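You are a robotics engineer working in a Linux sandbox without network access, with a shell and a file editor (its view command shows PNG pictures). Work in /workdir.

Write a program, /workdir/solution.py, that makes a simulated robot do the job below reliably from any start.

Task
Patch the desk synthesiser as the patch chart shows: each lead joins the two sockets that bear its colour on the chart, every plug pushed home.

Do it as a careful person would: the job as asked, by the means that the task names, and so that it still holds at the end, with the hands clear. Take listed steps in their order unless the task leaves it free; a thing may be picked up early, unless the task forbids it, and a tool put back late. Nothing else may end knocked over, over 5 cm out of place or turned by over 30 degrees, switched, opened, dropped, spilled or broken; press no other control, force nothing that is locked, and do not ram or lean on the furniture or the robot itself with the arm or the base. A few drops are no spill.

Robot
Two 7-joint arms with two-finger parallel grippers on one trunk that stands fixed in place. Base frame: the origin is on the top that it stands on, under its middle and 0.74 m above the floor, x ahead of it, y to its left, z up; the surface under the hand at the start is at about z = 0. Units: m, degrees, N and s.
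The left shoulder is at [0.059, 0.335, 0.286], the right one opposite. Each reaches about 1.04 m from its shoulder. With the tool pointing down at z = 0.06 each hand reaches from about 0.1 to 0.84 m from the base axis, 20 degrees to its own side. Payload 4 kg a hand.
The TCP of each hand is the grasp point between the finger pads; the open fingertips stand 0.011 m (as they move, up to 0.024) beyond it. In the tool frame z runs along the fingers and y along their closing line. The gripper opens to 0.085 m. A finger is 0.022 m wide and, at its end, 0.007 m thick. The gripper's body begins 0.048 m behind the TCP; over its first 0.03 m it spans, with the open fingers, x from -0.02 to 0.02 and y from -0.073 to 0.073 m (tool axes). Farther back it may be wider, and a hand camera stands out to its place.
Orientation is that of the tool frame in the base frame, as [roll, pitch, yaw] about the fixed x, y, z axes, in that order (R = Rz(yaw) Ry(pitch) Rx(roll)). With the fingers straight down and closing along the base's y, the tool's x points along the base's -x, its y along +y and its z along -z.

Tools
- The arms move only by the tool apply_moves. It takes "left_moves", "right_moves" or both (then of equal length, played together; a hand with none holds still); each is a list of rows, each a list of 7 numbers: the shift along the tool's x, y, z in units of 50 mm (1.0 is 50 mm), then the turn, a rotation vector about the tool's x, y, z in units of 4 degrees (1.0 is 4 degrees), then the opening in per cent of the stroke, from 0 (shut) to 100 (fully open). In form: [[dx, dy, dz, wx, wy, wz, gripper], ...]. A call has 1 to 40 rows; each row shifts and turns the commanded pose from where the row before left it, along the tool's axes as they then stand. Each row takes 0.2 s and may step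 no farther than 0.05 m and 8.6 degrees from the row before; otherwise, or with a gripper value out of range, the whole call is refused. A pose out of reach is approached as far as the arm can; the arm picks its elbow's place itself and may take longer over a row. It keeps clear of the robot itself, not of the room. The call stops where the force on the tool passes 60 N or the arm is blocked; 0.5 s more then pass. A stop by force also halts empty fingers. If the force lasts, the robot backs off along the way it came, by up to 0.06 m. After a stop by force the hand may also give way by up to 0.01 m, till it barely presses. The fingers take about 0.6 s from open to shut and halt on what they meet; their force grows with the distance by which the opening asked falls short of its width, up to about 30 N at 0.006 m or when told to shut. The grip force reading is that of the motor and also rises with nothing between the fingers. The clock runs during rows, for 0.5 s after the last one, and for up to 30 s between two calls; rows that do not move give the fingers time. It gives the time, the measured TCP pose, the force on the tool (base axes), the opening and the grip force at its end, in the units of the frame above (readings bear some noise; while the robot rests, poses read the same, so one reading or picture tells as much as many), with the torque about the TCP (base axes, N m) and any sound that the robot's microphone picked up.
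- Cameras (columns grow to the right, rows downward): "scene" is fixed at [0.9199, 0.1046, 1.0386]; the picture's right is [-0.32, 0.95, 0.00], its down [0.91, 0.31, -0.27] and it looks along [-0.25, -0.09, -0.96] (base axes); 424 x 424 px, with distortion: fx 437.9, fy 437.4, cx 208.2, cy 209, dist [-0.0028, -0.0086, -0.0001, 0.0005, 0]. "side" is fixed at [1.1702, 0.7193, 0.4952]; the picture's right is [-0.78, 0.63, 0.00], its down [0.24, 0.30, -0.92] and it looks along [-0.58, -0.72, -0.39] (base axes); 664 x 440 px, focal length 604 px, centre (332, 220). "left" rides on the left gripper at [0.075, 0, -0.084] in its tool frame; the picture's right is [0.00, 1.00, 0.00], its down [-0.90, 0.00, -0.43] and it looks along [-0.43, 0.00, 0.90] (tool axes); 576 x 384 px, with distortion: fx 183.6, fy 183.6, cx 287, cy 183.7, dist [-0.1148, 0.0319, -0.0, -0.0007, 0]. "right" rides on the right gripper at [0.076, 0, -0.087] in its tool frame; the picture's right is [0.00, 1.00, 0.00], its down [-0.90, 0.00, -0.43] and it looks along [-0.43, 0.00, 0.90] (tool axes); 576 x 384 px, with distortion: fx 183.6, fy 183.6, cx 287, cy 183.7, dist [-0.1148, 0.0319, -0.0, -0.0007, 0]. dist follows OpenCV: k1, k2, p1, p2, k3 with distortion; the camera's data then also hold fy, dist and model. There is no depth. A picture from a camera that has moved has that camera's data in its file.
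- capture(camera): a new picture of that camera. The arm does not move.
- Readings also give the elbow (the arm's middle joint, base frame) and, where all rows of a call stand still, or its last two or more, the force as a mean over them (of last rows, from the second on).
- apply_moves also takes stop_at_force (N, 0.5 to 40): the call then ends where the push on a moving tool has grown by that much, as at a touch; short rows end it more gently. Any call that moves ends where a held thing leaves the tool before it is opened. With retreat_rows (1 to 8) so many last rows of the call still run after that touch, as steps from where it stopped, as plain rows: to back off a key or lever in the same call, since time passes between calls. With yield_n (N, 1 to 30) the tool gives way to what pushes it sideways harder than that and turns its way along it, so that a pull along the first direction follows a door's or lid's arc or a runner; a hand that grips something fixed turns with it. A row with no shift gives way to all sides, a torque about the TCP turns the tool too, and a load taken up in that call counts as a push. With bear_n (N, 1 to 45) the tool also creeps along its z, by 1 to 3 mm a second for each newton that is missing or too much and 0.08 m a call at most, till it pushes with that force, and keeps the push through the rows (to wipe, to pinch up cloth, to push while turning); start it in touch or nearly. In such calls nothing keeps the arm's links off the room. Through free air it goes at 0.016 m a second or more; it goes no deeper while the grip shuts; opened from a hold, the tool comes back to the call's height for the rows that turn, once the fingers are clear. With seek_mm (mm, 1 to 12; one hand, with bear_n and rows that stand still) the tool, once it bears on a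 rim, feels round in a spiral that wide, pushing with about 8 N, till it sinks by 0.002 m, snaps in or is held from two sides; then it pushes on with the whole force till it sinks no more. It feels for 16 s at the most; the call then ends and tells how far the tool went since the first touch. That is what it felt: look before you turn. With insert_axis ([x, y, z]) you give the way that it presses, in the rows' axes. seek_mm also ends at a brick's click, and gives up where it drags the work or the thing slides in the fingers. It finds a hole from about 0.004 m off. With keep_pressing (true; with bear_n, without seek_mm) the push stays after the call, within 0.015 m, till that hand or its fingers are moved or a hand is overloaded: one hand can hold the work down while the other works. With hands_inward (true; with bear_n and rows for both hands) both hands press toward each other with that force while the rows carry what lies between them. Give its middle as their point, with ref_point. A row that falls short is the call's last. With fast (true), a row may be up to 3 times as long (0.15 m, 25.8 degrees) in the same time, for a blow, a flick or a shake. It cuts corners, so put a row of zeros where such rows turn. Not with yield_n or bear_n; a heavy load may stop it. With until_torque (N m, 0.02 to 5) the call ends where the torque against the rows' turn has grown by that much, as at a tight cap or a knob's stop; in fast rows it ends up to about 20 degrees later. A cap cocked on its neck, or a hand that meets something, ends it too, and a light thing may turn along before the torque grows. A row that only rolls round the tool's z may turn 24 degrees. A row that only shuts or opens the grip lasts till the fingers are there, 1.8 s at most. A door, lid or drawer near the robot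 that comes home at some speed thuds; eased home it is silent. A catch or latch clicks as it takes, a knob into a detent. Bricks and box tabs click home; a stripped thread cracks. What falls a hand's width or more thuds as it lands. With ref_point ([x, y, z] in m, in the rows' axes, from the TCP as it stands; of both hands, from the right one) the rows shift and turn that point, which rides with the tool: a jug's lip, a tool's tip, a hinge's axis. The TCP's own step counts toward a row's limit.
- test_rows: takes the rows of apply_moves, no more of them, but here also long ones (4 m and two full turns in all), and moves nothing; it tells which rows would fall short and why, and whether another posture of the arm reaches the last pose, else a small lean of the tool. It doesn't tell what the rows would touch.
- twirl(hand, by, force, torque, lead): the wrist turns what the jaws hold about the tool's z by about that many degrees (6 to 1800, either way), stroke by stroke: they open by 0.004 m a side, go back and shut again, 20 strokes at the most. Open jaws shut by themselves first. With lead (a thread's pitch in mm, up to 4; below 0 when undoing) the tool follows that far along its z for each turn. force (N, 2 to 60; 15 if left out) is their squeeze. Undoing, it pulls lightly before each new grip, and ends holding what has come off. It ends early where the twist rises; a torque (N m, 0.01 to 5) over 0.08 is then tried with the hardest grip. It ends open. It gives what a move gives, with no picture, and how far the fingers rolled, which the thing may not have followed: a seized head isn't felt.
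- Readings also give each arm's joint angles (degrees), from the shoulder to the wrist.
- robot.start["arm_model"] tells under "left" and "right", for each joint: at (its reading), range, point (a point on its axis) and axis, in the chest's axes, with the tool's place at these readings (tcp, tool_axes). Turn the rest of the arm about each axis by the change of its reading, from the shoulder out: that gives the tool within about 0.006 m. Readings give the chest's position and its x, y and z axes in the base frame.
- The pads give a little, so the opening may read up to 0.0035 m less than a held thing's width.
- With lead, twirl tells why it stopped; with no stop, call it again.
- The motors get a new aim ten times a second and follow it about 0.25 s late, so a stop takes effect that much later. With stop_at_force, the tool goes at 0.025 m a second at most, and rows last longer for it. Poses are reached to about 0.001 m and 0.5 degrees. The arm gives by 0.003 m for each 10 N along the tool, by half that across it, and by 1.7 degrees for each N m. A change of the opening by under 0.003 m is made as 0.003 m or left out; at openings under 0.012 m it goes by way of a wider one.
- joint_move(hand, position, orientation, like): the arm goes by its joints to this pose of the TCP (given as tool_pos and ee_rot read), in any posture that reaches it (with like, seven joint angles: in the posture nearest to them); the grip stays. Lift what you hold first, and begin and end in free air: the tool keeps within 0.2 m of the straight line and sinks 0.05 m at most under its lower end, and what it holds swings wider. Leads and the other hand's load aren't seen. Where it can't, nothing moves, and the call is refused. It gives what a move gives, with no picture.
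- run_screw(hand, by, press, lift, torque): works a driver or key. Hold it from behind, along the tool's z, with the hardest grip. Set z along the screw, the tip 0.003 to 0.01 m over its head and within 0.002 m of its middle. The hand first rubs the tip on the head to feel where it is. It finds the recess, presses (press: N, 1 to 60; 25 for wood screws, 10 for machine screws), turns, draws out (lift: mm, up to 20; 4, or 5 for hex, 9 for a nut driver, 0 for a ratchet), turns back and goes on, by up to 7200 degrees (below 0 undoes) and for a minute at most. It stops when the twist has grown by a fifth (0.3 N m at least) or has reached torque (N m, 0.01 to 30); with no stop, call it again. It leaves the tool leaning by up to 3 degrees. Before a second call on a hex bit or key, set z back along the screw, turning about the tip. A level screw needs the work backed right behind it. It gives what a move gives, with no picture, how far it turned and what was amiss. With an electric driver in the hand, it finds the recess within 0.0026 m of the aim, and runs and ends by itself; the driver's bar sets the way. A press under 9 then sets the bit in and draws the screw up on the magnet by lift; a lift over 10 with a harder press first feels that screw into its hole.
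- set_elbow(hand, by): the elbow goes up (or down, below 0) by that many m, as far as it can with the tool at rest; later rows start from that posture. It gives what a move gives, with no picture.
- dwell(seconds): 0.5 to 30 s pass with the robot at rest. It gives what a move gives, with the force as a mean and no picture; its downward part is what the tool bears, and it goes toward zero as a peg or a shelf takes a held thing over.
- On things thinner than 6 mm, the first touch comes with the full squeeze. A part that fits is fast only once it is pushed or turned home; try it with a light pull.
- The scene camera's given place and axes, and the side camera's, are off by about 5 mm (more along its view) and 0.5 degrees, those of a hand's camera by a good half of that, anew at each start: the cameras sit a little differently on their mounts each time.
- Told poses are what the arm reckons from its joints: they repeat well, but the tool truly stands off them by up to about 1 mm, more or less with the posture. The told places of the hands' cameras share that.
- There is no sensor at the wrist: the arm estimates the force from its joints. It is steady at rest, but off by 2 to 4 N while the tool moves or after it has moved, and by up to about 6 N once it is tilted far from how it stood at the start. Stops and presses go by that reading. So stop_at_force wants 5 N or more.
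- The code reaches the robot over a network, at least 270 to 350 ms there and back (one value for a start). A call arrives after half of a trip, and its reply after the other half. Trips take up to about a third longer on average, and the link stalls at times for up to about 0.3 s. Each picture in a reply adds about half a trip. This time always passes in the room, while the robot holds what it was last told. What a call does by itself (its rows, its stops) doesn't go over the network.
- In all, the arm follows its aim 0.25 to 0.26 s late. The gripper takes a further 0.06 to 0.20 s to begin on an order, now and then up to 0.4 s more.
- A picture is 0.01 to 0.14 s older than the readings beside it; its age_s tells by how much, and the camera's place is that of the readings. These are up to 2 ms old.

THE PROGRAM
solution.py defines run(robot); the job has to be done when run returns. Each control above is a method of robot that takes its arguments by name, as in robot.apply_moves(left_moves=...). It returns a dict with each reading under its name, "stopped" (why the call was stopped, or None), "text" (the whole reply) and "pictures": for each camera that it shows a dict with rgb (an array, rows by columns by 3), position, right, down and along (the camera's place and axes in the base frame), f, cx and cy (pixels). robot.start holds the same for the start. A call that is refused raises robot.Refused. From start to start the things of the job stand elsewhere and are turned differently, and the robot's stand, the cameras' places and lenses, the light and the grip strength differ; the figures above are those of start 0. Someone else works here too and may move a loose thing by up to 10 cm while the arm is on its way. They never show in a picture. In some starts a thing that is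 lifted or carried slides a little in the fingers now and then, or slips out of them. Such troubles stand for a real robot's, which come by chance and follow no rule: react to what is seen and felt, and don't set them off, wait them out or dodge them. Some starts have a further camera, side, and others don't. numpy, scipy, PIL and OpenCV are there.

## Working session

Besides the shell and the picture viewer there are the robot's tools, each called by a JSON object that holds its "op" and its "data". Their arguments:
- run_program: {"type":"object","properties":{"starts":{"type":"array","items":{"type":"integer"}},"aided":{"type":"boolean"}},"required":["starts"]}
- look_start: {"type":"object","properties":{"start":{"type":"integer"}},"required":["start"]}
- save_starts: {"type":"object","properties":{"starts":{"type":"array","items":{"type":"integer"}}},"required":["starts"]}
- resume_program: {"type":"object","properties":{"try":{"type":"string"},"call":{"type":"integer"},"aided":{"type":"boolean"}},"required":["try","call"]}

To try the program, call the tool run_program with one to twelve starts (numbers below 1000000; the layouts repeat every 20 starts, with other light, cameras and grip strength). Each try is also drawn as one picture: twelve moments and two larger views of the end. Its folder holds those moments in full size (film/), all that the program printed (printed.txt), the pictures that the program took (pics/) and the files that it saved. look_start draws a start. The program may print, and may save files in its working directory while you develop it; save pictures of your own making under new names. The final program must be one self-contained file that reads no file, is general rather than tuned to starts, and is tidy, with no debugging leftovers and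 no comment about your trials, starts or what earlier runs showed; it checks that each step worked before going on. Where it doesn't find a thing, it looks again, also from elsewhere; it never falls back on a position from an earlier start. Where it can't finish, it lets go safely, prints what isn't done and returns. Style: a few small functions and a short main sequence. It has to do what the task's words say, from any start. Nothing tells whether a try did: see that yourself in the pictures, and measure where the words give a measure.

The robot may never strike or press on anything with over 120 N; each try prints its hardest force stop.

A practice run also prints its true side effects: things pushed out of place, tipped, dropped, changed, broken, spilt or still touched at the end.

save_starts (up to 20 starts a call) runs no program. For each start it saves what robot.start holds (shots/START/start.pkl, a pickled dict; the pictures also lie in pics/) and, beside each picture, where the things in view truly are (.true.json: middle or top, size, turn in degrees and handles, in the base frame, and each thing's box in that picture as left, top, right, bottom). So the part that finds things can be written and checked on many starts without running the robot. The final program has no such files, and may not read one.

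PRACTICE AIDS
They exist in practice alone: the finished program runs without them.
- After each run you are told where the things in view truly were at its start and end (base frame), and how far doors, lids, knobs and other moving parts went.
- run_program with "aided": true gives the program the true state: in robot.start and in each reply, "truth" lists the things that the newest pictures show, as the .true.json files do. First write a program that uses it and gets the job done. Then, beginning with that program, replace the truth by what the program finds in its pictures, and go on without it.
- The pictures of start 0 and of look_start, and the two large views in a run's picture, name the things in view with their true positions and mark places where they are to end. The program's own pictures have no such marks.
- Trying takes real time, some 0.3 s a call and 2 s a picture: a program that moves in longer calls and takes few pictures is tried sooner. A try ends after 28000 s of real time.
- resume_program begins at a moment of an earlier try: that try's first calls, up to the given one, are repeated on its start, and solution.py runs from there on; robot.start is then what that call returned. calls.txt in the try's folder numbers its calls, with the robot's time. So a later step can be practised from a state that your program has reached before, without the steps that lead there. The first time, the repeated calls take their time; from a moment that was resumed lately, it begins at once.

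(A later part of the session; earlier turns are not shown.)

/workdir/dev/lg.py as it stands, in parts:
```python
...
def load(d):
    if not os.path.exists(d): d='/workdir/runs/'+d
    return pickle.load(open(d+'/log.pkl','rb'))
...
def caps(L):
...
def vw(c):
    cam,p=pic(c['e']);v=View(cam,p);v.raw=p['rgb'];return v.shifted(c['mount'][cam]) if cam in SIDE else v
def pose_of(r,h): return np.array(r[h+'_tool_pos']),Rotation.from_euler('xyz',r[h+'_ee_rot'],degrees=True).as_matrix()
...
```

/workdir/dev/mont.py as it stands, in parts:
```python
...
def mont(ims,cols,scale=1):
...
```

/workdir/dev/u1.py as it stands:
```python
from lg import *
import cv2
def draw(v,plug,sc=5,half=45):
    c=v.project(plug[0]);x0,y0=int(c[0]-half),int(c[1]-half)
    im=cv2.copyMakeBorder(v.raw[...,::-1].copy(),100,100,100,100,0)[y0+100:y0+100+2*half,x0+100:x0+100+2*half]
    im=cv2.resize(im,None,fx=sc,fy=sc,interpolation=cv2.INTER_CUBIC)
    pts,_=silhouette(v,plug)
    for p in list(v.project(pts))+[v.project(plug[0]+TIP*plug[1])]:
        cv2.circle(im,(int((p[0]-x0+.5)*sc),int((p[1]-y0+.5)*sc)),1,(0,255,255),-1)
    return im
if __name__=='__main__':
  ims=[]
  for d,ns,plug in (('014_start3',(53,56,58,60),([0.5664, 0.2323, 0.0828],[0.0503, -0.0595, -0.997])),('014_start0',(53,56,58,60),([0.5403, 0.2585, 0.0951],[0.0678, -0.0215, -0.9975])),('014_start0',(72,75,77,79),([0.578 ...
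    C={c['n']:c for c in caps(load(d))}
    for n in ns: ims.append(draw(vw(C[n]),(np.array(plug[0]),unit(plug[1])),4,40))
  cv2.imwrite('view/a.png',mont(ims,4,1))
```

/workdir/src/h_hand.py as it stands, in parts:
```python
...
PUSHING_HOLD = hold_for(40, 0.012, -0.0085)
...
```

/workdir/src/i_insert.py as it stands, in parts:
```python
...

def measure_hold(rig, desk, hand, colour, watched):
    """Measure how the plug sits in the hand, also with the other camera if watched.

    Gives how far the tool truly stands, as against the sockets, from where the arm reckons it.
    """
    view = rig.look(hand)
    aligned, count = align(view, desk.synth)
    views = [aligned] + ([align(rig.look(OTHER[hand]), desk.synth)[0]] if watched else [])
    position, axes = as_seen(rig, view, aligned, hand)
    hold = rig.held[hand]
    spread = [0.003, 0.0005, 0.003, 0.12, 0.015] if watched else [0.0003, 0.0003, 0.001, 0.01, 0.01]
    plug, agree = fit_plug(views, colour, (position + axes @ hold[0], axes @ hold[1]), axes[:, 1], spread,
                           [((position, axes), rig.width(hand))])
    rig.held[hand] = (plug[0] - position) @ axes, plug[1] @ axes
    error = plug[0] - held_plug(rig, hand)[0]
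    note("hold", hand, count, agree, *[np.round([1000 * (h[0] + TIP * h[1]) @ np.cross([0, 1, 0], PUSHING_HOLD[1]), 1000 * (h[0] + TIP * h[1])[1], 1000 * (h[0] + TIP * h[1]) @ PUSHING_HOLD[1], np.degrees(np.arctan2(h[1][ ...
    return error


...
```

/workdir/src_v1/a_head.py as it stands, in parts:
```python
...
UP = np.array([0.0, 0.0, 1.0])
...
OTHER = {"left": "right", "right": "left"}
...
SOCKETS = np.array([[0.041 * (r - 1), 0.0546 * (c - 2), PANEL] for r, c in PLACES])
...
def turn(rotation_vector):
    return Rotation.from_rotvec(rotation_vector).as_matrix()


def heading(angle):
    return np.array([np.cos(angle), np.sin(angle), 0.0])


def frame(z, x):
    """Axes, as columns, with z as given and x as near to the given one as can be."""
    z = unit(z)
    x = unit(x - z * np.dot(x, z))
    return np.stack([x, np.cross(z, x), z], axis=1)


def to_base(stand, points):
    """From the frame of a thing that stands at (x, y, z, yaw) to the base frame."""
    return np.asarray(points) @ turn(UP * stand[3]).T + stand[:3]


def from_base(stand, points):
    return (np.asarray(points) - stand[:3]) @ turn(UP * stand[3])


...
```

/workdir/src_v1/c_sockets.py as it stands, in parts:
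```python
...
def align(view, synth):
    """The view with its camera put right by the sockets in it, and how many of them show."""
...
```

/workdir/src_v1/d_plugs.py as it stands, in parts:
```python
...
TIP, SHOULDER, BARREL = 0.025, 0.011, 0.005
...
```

View /workdir/view/a.png

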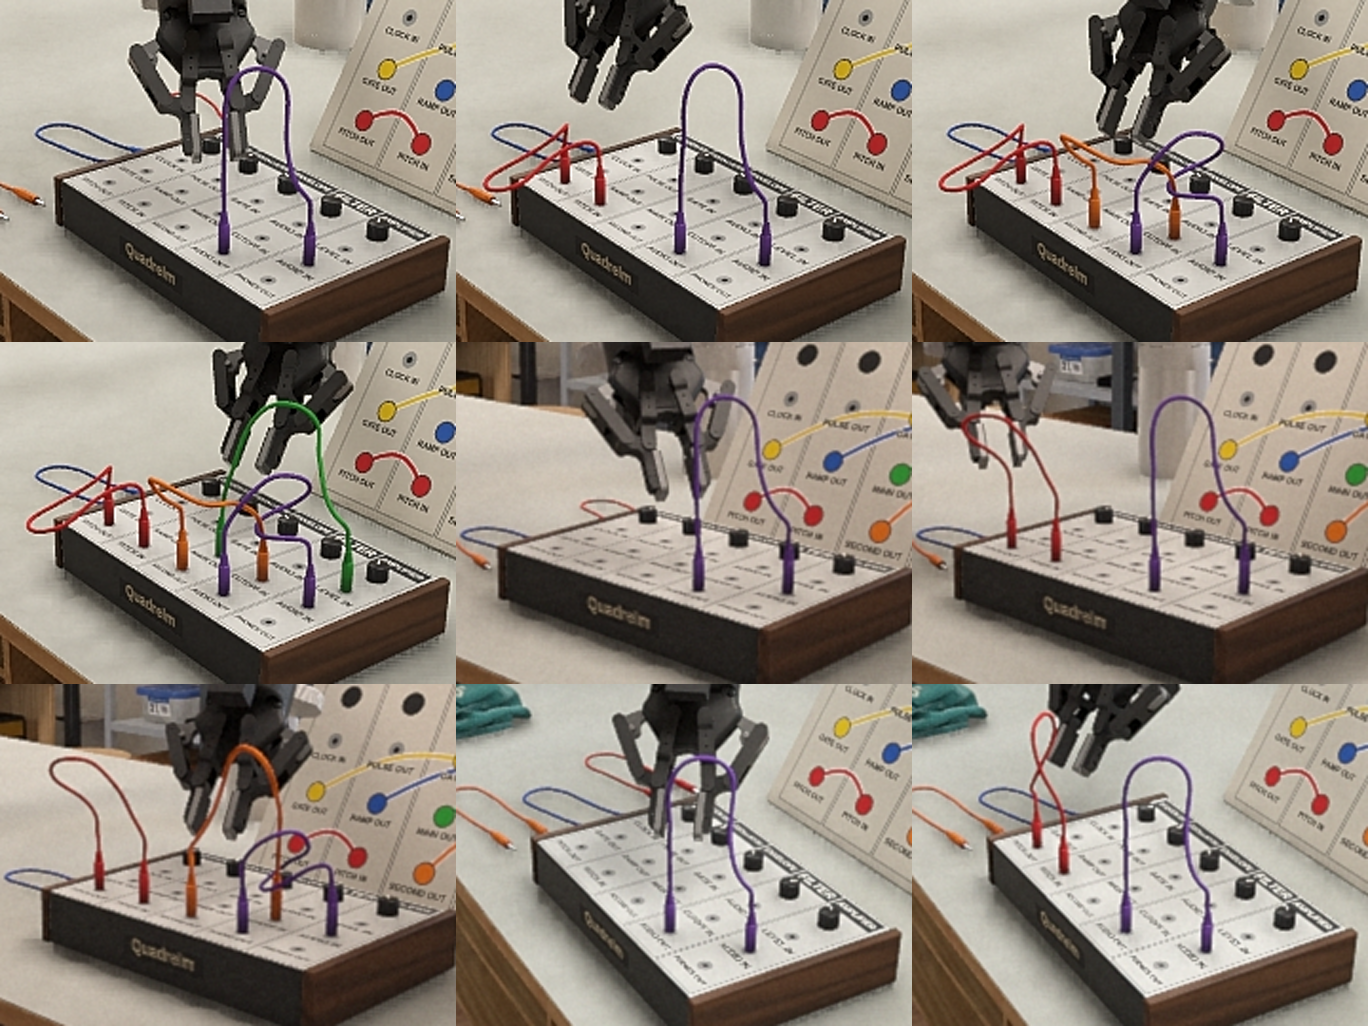

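```bash
cd /workdir; cat > dev/u8.py <<'E'
from u1 import *
def state(L,n):
    e=[e for e in L if e[0]=='call' and e[1]>n][0];return pickle.loads(e[6])
def holdpics(d,lo=0,hi=1e9):
    L=load(d);C=caps(L);out=[]
    for k,c in enumerate(C):
        if 'measure_hold' in c['st'] and lo<=c['n']<=hi:
            watcher=C[k-1]['n']==c['n']-1 and 'measure_hold' in C[k-1]['st']
            hand=OTHER[c['cam']] if watcher else c['cam'];own=C[k-1] if watcher else c
            last=C[k+1] if (not watcher and 'inspect' in c['st']) else c
            h=state(L,last['n'])['Rig']['held'][hand]
            v=vw(own);a,_=align(v,c['synth']);p,ax=pose_of(c['last'],hand);ch=a.axes@v.axes.T;p,ax=a.place+ch@(p-v.place),ch@ax
            w,cnt=align(vw(c),c['synth']);w.raw=(255*(vw(c).raw/255.)**0.7).astype(np.uint8)
            im=draw(w,(p+ax@h[0],ax@h[1]),3,34);cv2.putText(im,f"{c['n']}{c['cam'][0]} {cnt}",(2,12),0,0.45,(255,0,255));out.append(im)
    return out
if __name__=='__main__':
    cv2.imwrite('view/a.png',mont(holdpics(sys.argv[1],*map(int,sys.argv[2].split(':'))),8,0.9))
E
python3 dev/u8.py 018_start0 0:600
```

```text
(no output)
```

View /workdir/view/a.png

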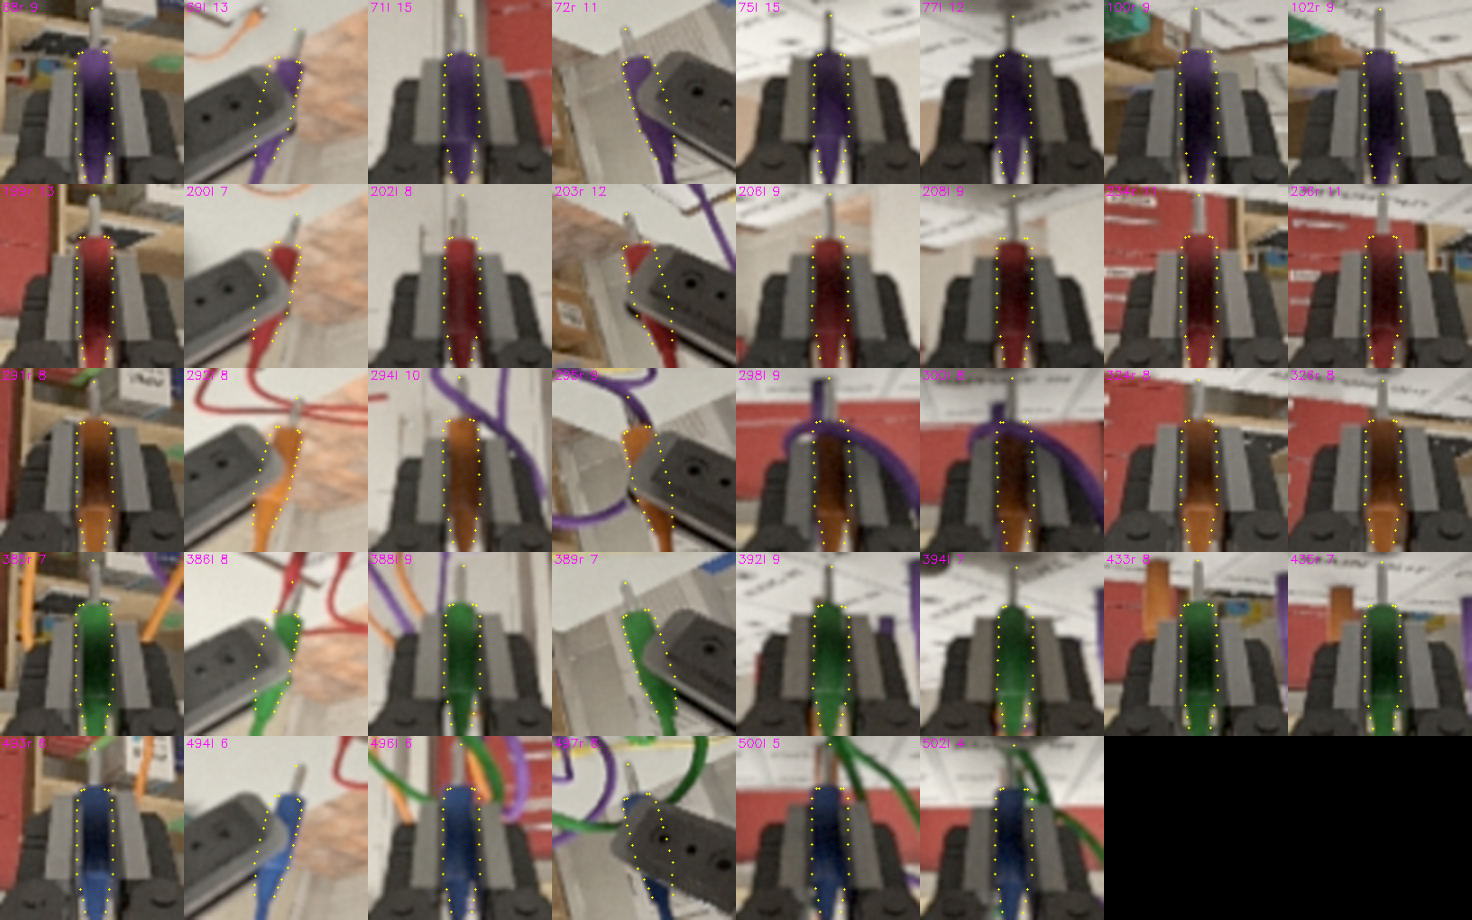

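```bash
cd /workdir; cat > dev/u9.py <<'E'
from u8 import *
def tplugs(tr,colour):
    out=[]
    for t in tr or []:
        if t['name']==colour+' plug':
            a,b=np.radians(t['tilt']),np.radians(t['yaw']);out.append((np.array(t['centre']),-(np.sin(a)*heading(b)+np.cos(a)*UP)))
    return out
def true_synth(L,synth):
    pts={}
    for c in caps(L):
        for t in c['truth'] or []:
            if t['name'].endswith('plug') and abs(t['centre'][2]-0.0635)<0.001 and t['tilt']<3:
                k=np.argmin(np.linalg.norm(to_base(synth,SOCKETS)[:,:2]-t['centre'][:2],axis=1));pts.setdefault(k,[]).append(t['centre'][:2])
    if len(pts)<3: return None
    r=least_squares(lambda x:np.concatenate([to_base(np.r_[x[:2],0,x[2]],SOCKETS[k])[:2]-np.mean(v,0) for k,v in pts.items()])*1000,synth[[0,1,3]])
    return np.r_[r.x[:2],0,r.x[2]]
def colour_at(L):
    col=None;out={}
    for e in L:
        if e[0]=='note' and e[1].startswith('====='): col=e[1].split()[1]
        if e[0]=='call': out[e[1]]=col
    return out
if __name__=='__main__':
  for d in sys.argv[1:]:
    L=load(d);C=caps(L);col=colour_at(L);ts=true_synth(L,C[-1]['synth']);print(d,ts,C[-1]['synth'])
    for k,c in enumerate(C):
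        if 'measure_hold' not in c['st']: continue
        watcher=C[k-1]['n']==c['n']-1 and 'measure_hold' in C[k-1]['st']
        if 'inspect' in c['st'] and not watcher: continue
        hand=OTHER[c['cam']] if watcher else c['cam'];own=C[k-1] if watcher else c
        h=state(L,c['n'])['Rig']['held'][hand]
        v=vw(own);a,cnt=align(v,c['synth']);p0,ax0=pose_of(c['last'],hand);ch=a.axes@v.axes.T;p,ax=a.place+ch@(p0-v.place),ch@ax0
        cen,axis=p+ax@h[0],ax@h[1];T=tplugs(c['truth'],col[c['n']])+tplugs(own['truth'],col[c['n']])
        if not T: continue
        tc,ta=min(T,key=lambda t:np.linalg.norm(t[0]-cen))
        if np.linalg.norm(tc-cen)>0.02: continue
        F=frame(UP,ax[:,0]);R=turn(UP*ts[3]);Rb=turn(UP*c['synth'][3])
        err=(from_base(c['synth'],cen+TIP*axis)-from_base(ts,tc+TIP*ta))@R.T@F*1000
        ea=np.degrees((axis-ta)@F)[:2]
        tt=(tc+TIP*ta-p0)@ax0
        print(c['n'],col[c['n']][:3],hand[0],'W' if watcher else ' ',cnt,'tip err',err.round(1),'tilt err',ea.round(1),'true tip in told tool',np.round(1000*np.array([tt@np.cross([0,1,0],PUSHING_HOLD[1]),tt[1],tt@PUSHING_HOLD[1]]),1))
E
python3 dev/u9.py 018_start0 018_start7 018_start3
```

```text
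018_start0 [ 0.591   0.0587  0.     -0.039 ] [ 0.5914  0.058   0.0005 -0.0347]
200 red r W 13 tip err [ 1.6 -1.1  0.1] tilt err [ 2.5 -0.8] true tip in told tool [-15.   -0.2  44.3]
203 red l W 8 tip err [ 1.5  0.9 -0.5] tilt err [2.5 1.4] true tip in told tool [-11.6   0.9  43.2]
206 red l   9 tip err [-1.2  0.7 -0.9] tilt err [-0.1  1.5] true tip in told tool [-9.9  0.6 43.2]
208 red l   9 tip err [-1.   0.9 -1.6] tilt err [-0.3  0.7] true tip in told tool [-10.1   0.5  42.7]
234 red r   11 tip err [-0.1 -0.7 -0.1] tilt err [ 0.5 -1. ] true tip in told tool [-14.    0.3  44.2]
236 red r   11 tip err [-0.6 -0.3  0.3] tilt err [ 0.5 -0.8] true tip in told tool [-13.7   1.3  44.6]
292 ora r W 8 tip err [ 1.2 -0.3  1.1] tilt err [0.9 0. ] true tip in told tool [-19.2   0.4  42.8]
295 ora l W 10 tip err [1.5 2.1 0.9] tilt err [2.8 4.1] true tip in told tool [-11.3   0.6  45. ]
298 ora l   9 tip err [0.4 0.9 0.9] tilt err [-0.5  1.1] true tip in told tool [-10.    0.3  44.9]
300 ora l   8 tip err [-0.1  0.2  0.5] tilt err [-0.5  1.1] true tip in told tool [-9.7  0.1 44.7]
324 ora r   8 tip err [ 0.3 -0.2  1. ] tilt err [-1.2 -0. ] true tip in told tool [-18.3   0.4  42.2]
326 ora r   8 tip err [ 0.4 -0.5  0.4] tilt err [-1.1  0.1] true tip in told tool [-18.7   0.2  42.2]
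386 gre r W 7 tip err [ 3.5 -0.6  0.6] tilt err [3.4 0.3] true tip in told tool [-14.8  -0.   44.6]
389 gre l W 9 tip err [ 0.9 -0.7  0.6] tilt err [ 1.9 -1.2] true tip in told tool [-18.6   0.5  44.4]
392 gre l   9 tip err [ 1.4 -1.8  1.2] tilt err [ 1.2 -0.3] true tip in told tool [-19.2   0.5  43.9]
394 gre l   7 tip err [ 1.8 -1.3  1.1] tilt err [1.5 0.1] true tip in told tool [-19.    0.6  43.7]
433 gre r   8 tip err [-0.2  0.7  0.8] tilt err [-2.8  1.2] true tip in told tool [-11.3   0.9  43.9]
435 gre r   7 tip err [0.3 0.6 0.4] tilt err [-2.9  0.4] true tip in told tool [-11.8   1.   44.3]
494 blu r W 6 tip err [2.  0.1 1.8] tilt err [ 1.8 -0.2] true tip in told tool [-19.2   0.9  42.5]
497 blu l W 6 tip err [ 4.4 -0.7  0.7] tilt err [8.4 1.2] true tip in told tool [-12.7   0.6  43.8]
500 blu l   5 tip err [ 2.1 -1.9  1.2] tilt err [1.  0.2] true tip in told tool [-9.2 -0.1 43.4]
502 blu l   4 tip err [ 2.4 -2.   0.9] tilt err [ 1.2 -0.8] true tip in told tool [-9.7  0.5 44. ]
018_start7 [ 0.5178  0.0081  0.     -0.0094] [ 0.5171  0.0079  0.0003 -0.0032]
194 red r W 12 tip err [ 3.3 -0.8  1. ] tilt err [ 7.2 -1.6] true tip in told tool [-16.3  -1.   45.2]
197 red l W 7 tip err [0.6 0.3 0.7] tilt err [1.2 1.5] true tip in told tool [-13.8  -0.5  44.3]
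200 red l   9 tip err [-0.9  1.5  0.1] tilt err [0.7 1.5] true tip in told tool [-12.6  -0.6  44.6]
202 red l   11 tip err [-0.4  1.   0.7] tilt err [0.4 1.3] true tip in told tool [-13.3  -0.9  44.8]
237 red r   11 tip err [-2.  -1.3 -0.6] tilt err [-0.2  0.4] true tip in told tool [-11.8  -1.   44.5]
239 red r   10 tip err [-0.7 -0.8 -1.1] tilt err [ 1.1 -0.1] true tip in told tool [-13.3  -0.8  44.3]
303 ora r W 8 tip err [ 0.9 -0.2  1. ] tilt err [ 1.7 -0.6] true tip in told tool [-18.5   0.   43.4]
306 ora l W 10 tip err [2.3 0.5 0.4] tilt err [4.2 0.4] true tip in told tool [-14.7   0.5  45.3]
309 ora l   9 tip err [-0.7 -0.1  1.1] tilt err [-0.2  0.1] true tip in told tool [-11.9  -0.6  45.7]
311 ora l   9 tip err [0.3 0.  1.5] tilt err [-0.2  0.1] true tip in told tool [-12.8  -0.2  45.8]
344 ora r   8 tip err [-0.7  0.6  0.6] tilt err [-2.   0.8] true tip in told tool [-17.    0.3  43.1]
346 ora r   8 tip err [-0.3  0.5  0.1] tilt err [-2.1  0.4] true tip in told tool [-17.6  -0.1  42.6]
018_start3 None [ 0.6076  0.0136 -0.0001  0.0198]Traceback (most recent call last):
  File "/workdir/dev/u9.py", line 37, in <module>
    F=frame(UP,ax[:,0]);R=turn(UP*ts[3]);Rb=turn(UP*c['synth'][3])
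                                  ~~^^^
TypeError: 'NoneType' object is not subscriptable
```

```bash
cd /workdir && wc -l src/*.py && cat src/a_head.py src/b_survey.py src/c_sockets.py
```

```text
  116 src/a_head.py
   82 src/b_survey.py
   58 src/c_sockets.py
  128 src/d_plugs.py
  120 src/e_rig.py
  139 src/f_desk.py
  110 src/g_pick.py
  119 src/h_hand.py
  165 src/i_insert.py
 1037 total
"""Patch the desk synthesiser as its patch chart shows.

Each lead is lifted by one plug so that the other dangles. The hands take the
dangling plugs in turn, tip down, and then push them home one after the other.
Lengths are in metres. A plug's pose is (centre, unit vector toward its tip).
"""
import copy
import itertools

import cv2
import numpy as np
from scipy.optimize import least_squares, minimize
from scipy.spatial.transform import Rotation

UP = np.array([0.0, 0.0, 1.0])
SIDE = {"left": 1, "right": -1}
OTHER = {"left": "right", "right": "left"}
HUES = {"red": 0, "orange": 25, "yellow": 49, "green": 129, "blue": 222, "purple": 275}

# The synthesiser's own frame: x toward its front, origin under the middle socket.
PANEL = 0.052
PLACES = [(row, column) for row in range(3) for column in range(5)]
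SOCKETS = np.array([[0.041 * (r - 1), 0.0546 * (c - 2), PANEL] for r, c in PLACES])
KNOBS = np.array([[-0.078, 0.0546 * (c - 2), PANEL + 0.008] for c in range(5)])
CHART_SLANT = np.radians(60)


class Trouble(Exception):
    """A step did not work out."""


# ---------------------------------------------------------------- geometry

def unit(v):
    return np.asarray(v, float) / np.linalg.norm(v)


def turn(rotation_vector):
    return Rotation.from_rotvec(rotation_vector).as_matrix()


def heading(angle):
    return np.array([np.cos(angle), np.sin(angle), 0.0])


def frame(z, x):
    """Axes, as columns, with z as given and x as near to the given one as can be."""
    z = unit(z)
    x = unit(x - z * np.dot(x, z))
    return np.stack([x, np.cross(z, x), z], axis=1)


def to_base(stand, points):
    """From the frame of a thing that stands at (x, y, z, yaw) to the base frame."""
    return np.asarray(points) @ turn(UP * stand[3]).T + stand[:3]


def from_base(stand, points):
    return (np.asarray(points) - stand[:3]) @ turn(UP * stand[3])


def lattice(xs, ys, zs):
    return np.stack(np.meshgrid(xs, ys, zs, indexing="ij"), axis=-1).reshape(-1, 3)


# ---------------------------------------------------------------- pictures

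class View:
    """A white-balanced picture with the place and lens of its camera."""

    def __init__(self, camera, picture):
        self.camera = camera
        self.place = np.array(picture["position"], float)
        self.axes = frame(picture["along"], np.array(picture["right"], float))
        self.focal = np.array([picture["f"], picture.get("fy") or picture["f"]])
        self.centre = np.array([picture["cx"], picture["cy"]])
        self.dist = np.zeros(5) if picture.get("dist") is None else picture["dist"]
        rgb = picture["rgb"].astype(np.float32)
        top, low = rgb.max(axis=2), rgb.min(axis=2)
        pale = (top - low < 0.3 * top) & (top < 250)
        white = np.median(rgb[pale & (low >= np.percentile(low[pale], 60))], axis=0)
        self.rgb = rgb / white

    def shifted(self, error):
        """The same picture from a camera shifted and turned along its own axes."""
        view = copy.copy(self)
        view.place = self.place + self.axes @ error[:3]
        view.axes = self.axes @ turn(error[3:6])
        return view

    def project(self, points):
        local = (points - self.place) @ self.axes
        depth = np.maximum(local[..., 2], 1e-3)
        x, y = local[..., 0] / depth, local[..., 1] / depth
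        k1, k2, p1, p2, k3 = self.dist
        r2 = np.minimum(x * x + y * y, 5.0)
        gain = 1 + r2 * (k1 + r2 * (k2 + r2 * k3))
        bent = np.stack([x * gain + 2 * p1 * x * y + p2 * (r2 + 2 * x * x),
                         y * gain + 2 * p2 * x * y + p1 * (r2 + 2 * y * y)], axis=-1)
        return np.where((r2 < 5.0)[..., None], bent * self.focal + self.centre, -1e3)

    def sample(self, image, points, outside=np.nan):
        """The image's values where these points are seen."""
        pixels = self.project(points).astype(np.float32).reshape(-1, 2)
        count = len(pixels)
        pixels = np.resize(pixels, (count // 512 + 1, 512, 2))
        values = cv2.remap(image, pixels, None, cv2.INTER_LINEAR, borderValue=(outside,) * 4)
        return values.reshape(-1, *image.shape[2:])[:count].reshape(points.shape[:-1] + image.shape[2:])


def hue_gap(rgb, colour):
    """Degrees of hue between each pixel and a lead's colour."""
    hue = cv2.cvtColor(rgb, cv2.COLOR_RGB2HSV)[..., 0]
    return np.abs((hue - HUES[colour] + 180) % 360 - 180)


# ---------------------------------------------------------------- synthesiser and chart

def pattern(dark, light):
    """Points of a thing with weights for correlating them with a picture's brightness."""
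    dark, light = np.vstack(dark), np.vstack(light)
    weights = np.r_[np.zeros(len(dark)), np.ones(len(light))]
    return np.vstack([dark, light]), unit(weights - weights.mean())


def on_chart(points):
    """From (way up the slope, way across) to the frame at the chart's lower edge."""
    up, across = np.asarray(points).T[:2]
    return np.stack([-up * np.cos(CHART_SLANT), across, up * np.sin(CHART_SLANT)], axis=-1)


COLUMNS, GAPS, ALONG = np.arange(-2, 3), np.arange(-1.5, 2), np.linspace(-0.07, 0.06, 6)
DISCS = np.array([[0.166 - 0.0582 * r, 0.0778 * (c - 2), 0] for r, c in PLACES])
SYNTH_PATTERN = pattern(
    [KNOBS, KNOBS, lattice([-0.107], np.linspace(-0.13, 0.13, 10), [PANEL]),
     lattice(ALONG, [-0.145, 0.145], [PANEL])],
    [lattice([-0.078, -0.041, 0, 0.041], GAPS * 0.0546, [PANEL]),
     lattice(ALONG, [-0.130, 0.130], [PANEL]), lattice([0.064], COLUMNS * 0.0546, [PANEL])])
CHART_PATTERN = pattern(
    [on_chart(DISCS), on_chart(lattice([0.216, 0.216, 0.258], COLUMNS * 0.0778, [0]))],
    [on_chart(lattice([0.02, 0.078, 0.192, 0.236], COLUMNS * 0.0778, [0])),
     on_chart(lattice([0.05, 0.216], GAPS * 0.0778, [0])),
     on_chart(lattice([0.05, 0.108, 0.166, 0.216], [-0.185, 0.185], [0]))])


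def brightness(view, blur):
    return cv2.GaussianBlur(np.minimum(view.rgb.min(axis=2), 0.9), (0, 0), blur)


def settle_thing(view, thing, stand):
    """The nearby stand at which a pattern fits the picture best. Gives (likeness up to 1, stand)."""
    points, weights = thing
    image = brightness(view, 1.0)
    scale = np.array([[0.004, 0, 0, 0], [0, 0.004, 0, 0], [0, 0, 0, 0.02]])

    def unlikeness(change):
        values = view.sample(image, to_base(stand + change @ scale, points), 0.6)
        return -weights @ values / (np.linalg.norm(values - values.mean()) + 0.1)
    first = min(lattice(*[np.arange(-3, 4)] * 2, [-1, 0, 1]), key=unlikeness)
    best = minimize(unlikeness, first, method="Nelder-Mead",
                    options={"initial_simplex": first + np.eye(4, 3, -1) / 2, "xatol": 0.05})
    return -best.fun, stand + best.x @ scale


def find_thing(view, thing):
    """Search the table for a pattern. Gives (likeness, stand)."""
    points, weights = thing
    step, margin, image = 0.005, 56, brightness(view, 1.0)
    xs, ys = np.arange(0.1, 0.9, step), np.arange(-0.55, 0.55, step)
    wide = [np.arange(-margin, len(a) + margin) * step + a[0] for a in (xs, ys)]
    maps = {z: view.sample(image, lattice(*wide, [z]), 0.6).reshape(len(wide[0]), -1)
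            for z in set(points[:, 2])}
    found = []
    for yaw in np.radians(np.arange(-99, 100, 3)):
        shifts = np.rint(points @ turn(UP * yaw).T / step).astype(int) + margin
        values = np.stack([maps[z][i:i + len(xs), j:j + len(ys)]
                           for (i, j, _), z in zip(shifts, points[:, 2])])
        score = np.tensordot(weights, values, 1) / (values.std(axis=0) * np.sqrt(len(points)) + 0.1)
        i, j = np.unravel_index(score.argmax(), score.shape)
        found.append((score[i, j], xs[i], ys[j], yaw))
    _, x, y, yaw = max(found)
    return settle_thing(view, thing, np.array([x, y, 0, yaw]))


def read_chart(view, chart):
    """The two sockets of each colour, or None unless the whole chart reads cleanly."""
    spots = lattice([-0.005, 0, 0.005], [-0.005, 0, 0.005], [0])
    rgb = np.stack([view.sample(view.rgb, to_base(chart, on_chart(disc + spots))) for disc in DISCS])
    if np.isnan(rgb).any():
        return None
    rgb = np.median(rgb, axis=1)
    gaps = {colour: hue_gap(rgb[None], colour)[0] for colour in HUES}
    patches = {}
    for k in np.flatnonzero(np.ptp(rgb, axis=1) > 0.35 * rgb.max(axis=1)):
        patches.setdefault(min(HUES, key=lambda colour: gaps[colour][k]), []).append(int(k))
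    return patches if patches and all(len(pair) == 2 for pair in patches.values()) else None


def spot_sockets(view, synth, reach=0.004):
    """The sockets that show clearly within reach of their expected places: (indices, pixels)."""
    step, half = 0.00025, 32
    radius = np.hypot(*np.mgrid[-half:half + 1, -half:half + 1]) * step
    nut = np.clip((radius - 0.0062) / 0.0008, -1, 1) + np.clip((radius - 0.002) / 0.0008, -1, 1) / 2
    spare = int(reach / step)
    span = np.arange(-half - spare, half + spare + 1) * step
    patch = lattice(span, span, [0]).reshape(len(span), len(span), 3)
    grey, indices, pixels = view.rgb.min(axis=2), [], []
    for k, socket in enumerate(SOCKETS):
        seen = view.sample(grey, to_base(synth, socket + patch), 0)
        score = cv2.matchTemplate(seen, nut.astype(np.float32), cv2.TM_CCOEFF_NORMED)
        i, j = np.unravel_index(score.argmax(), score.shape)
        rim = seen[i:i + 2 * half + 1, j:j + 2 * half + 1][np.abs(radius - 0.0076) < 0.0004]
        if score[i, j] > 0.6 and 0 < min(i, j) <= max(i, j) < 2 * spare and rim.min() > 0.7 * np.median(rim) > 0.2:
            indices.append(k)
            pixels.append(view.project(to_base(synth, socket + patch[i + half, j + half])))
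    return indices, np.reshape(pixels, (-1, 2))


def socket_misfit(view, synth, spotted):
    indices, pixels = spotted
    return (view.project(to_base(synth, SOCKETS[indices])) - pixels).ravel() / 0.2


def solve(residuals, spread):
    """Robust least squares for corrections that are expected to lie within this spread of zero."""
    spread = np.asarray(spread)

    def all_residuals(x):
        misfit = residuals(x * spread)
        return np.r_[np.sign(misfit) * 1.5 * np.sqrt(np.log1p((misfit / 1.5) ** 2)), x]
    first = least_squares(lambda x: np.r_[residuals(x * spread), x], np.zeros(len(spread)), loss="soft_l1")
    return least_squares(all_residuals, first.x).x * spread


def fit_mount(views, synth):
    """A hand camera's mounting error and the synthesiser's stand, from several views of it."""
    x = np.zeros(10)
    for reach in (0.02, 0.008, 0.002):
        spotted = [spot_sockets(view.shifted(x[:6]), synth + x[6:], reach) for view in views]
        x = solve(lambda x: np.concatenate([socket_misfit(view.shifted(x[:6]), synth + x[6:], spots)
                                            for view, spots in zip(views, spotted)]),
                  [0.003, 0.003, 0.005] + [0.006] * 3 + [0.03, 0.03, 0.001, 0.1])
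    if sum(len(indices) >= 5 for indices, _ in spotted) < 3:
        raise Trouble("too few sockets show to calibrate the camera")
    return x[:6], synth + x[6:]


def align(view, synth):
    """The view with its camera put right by the sockets in it, and how many of them show."""
    for reach in (0.008, 0.002):
        spotted = spot_sockets(view, synth, reach)
        view = view.shifted(solve(lambda x: socket_misfit(view.shifted(x), synth, spotted),
                                  [0.002] * 3 + [0.003] * 3))
    return view, len(spotted[0])
```

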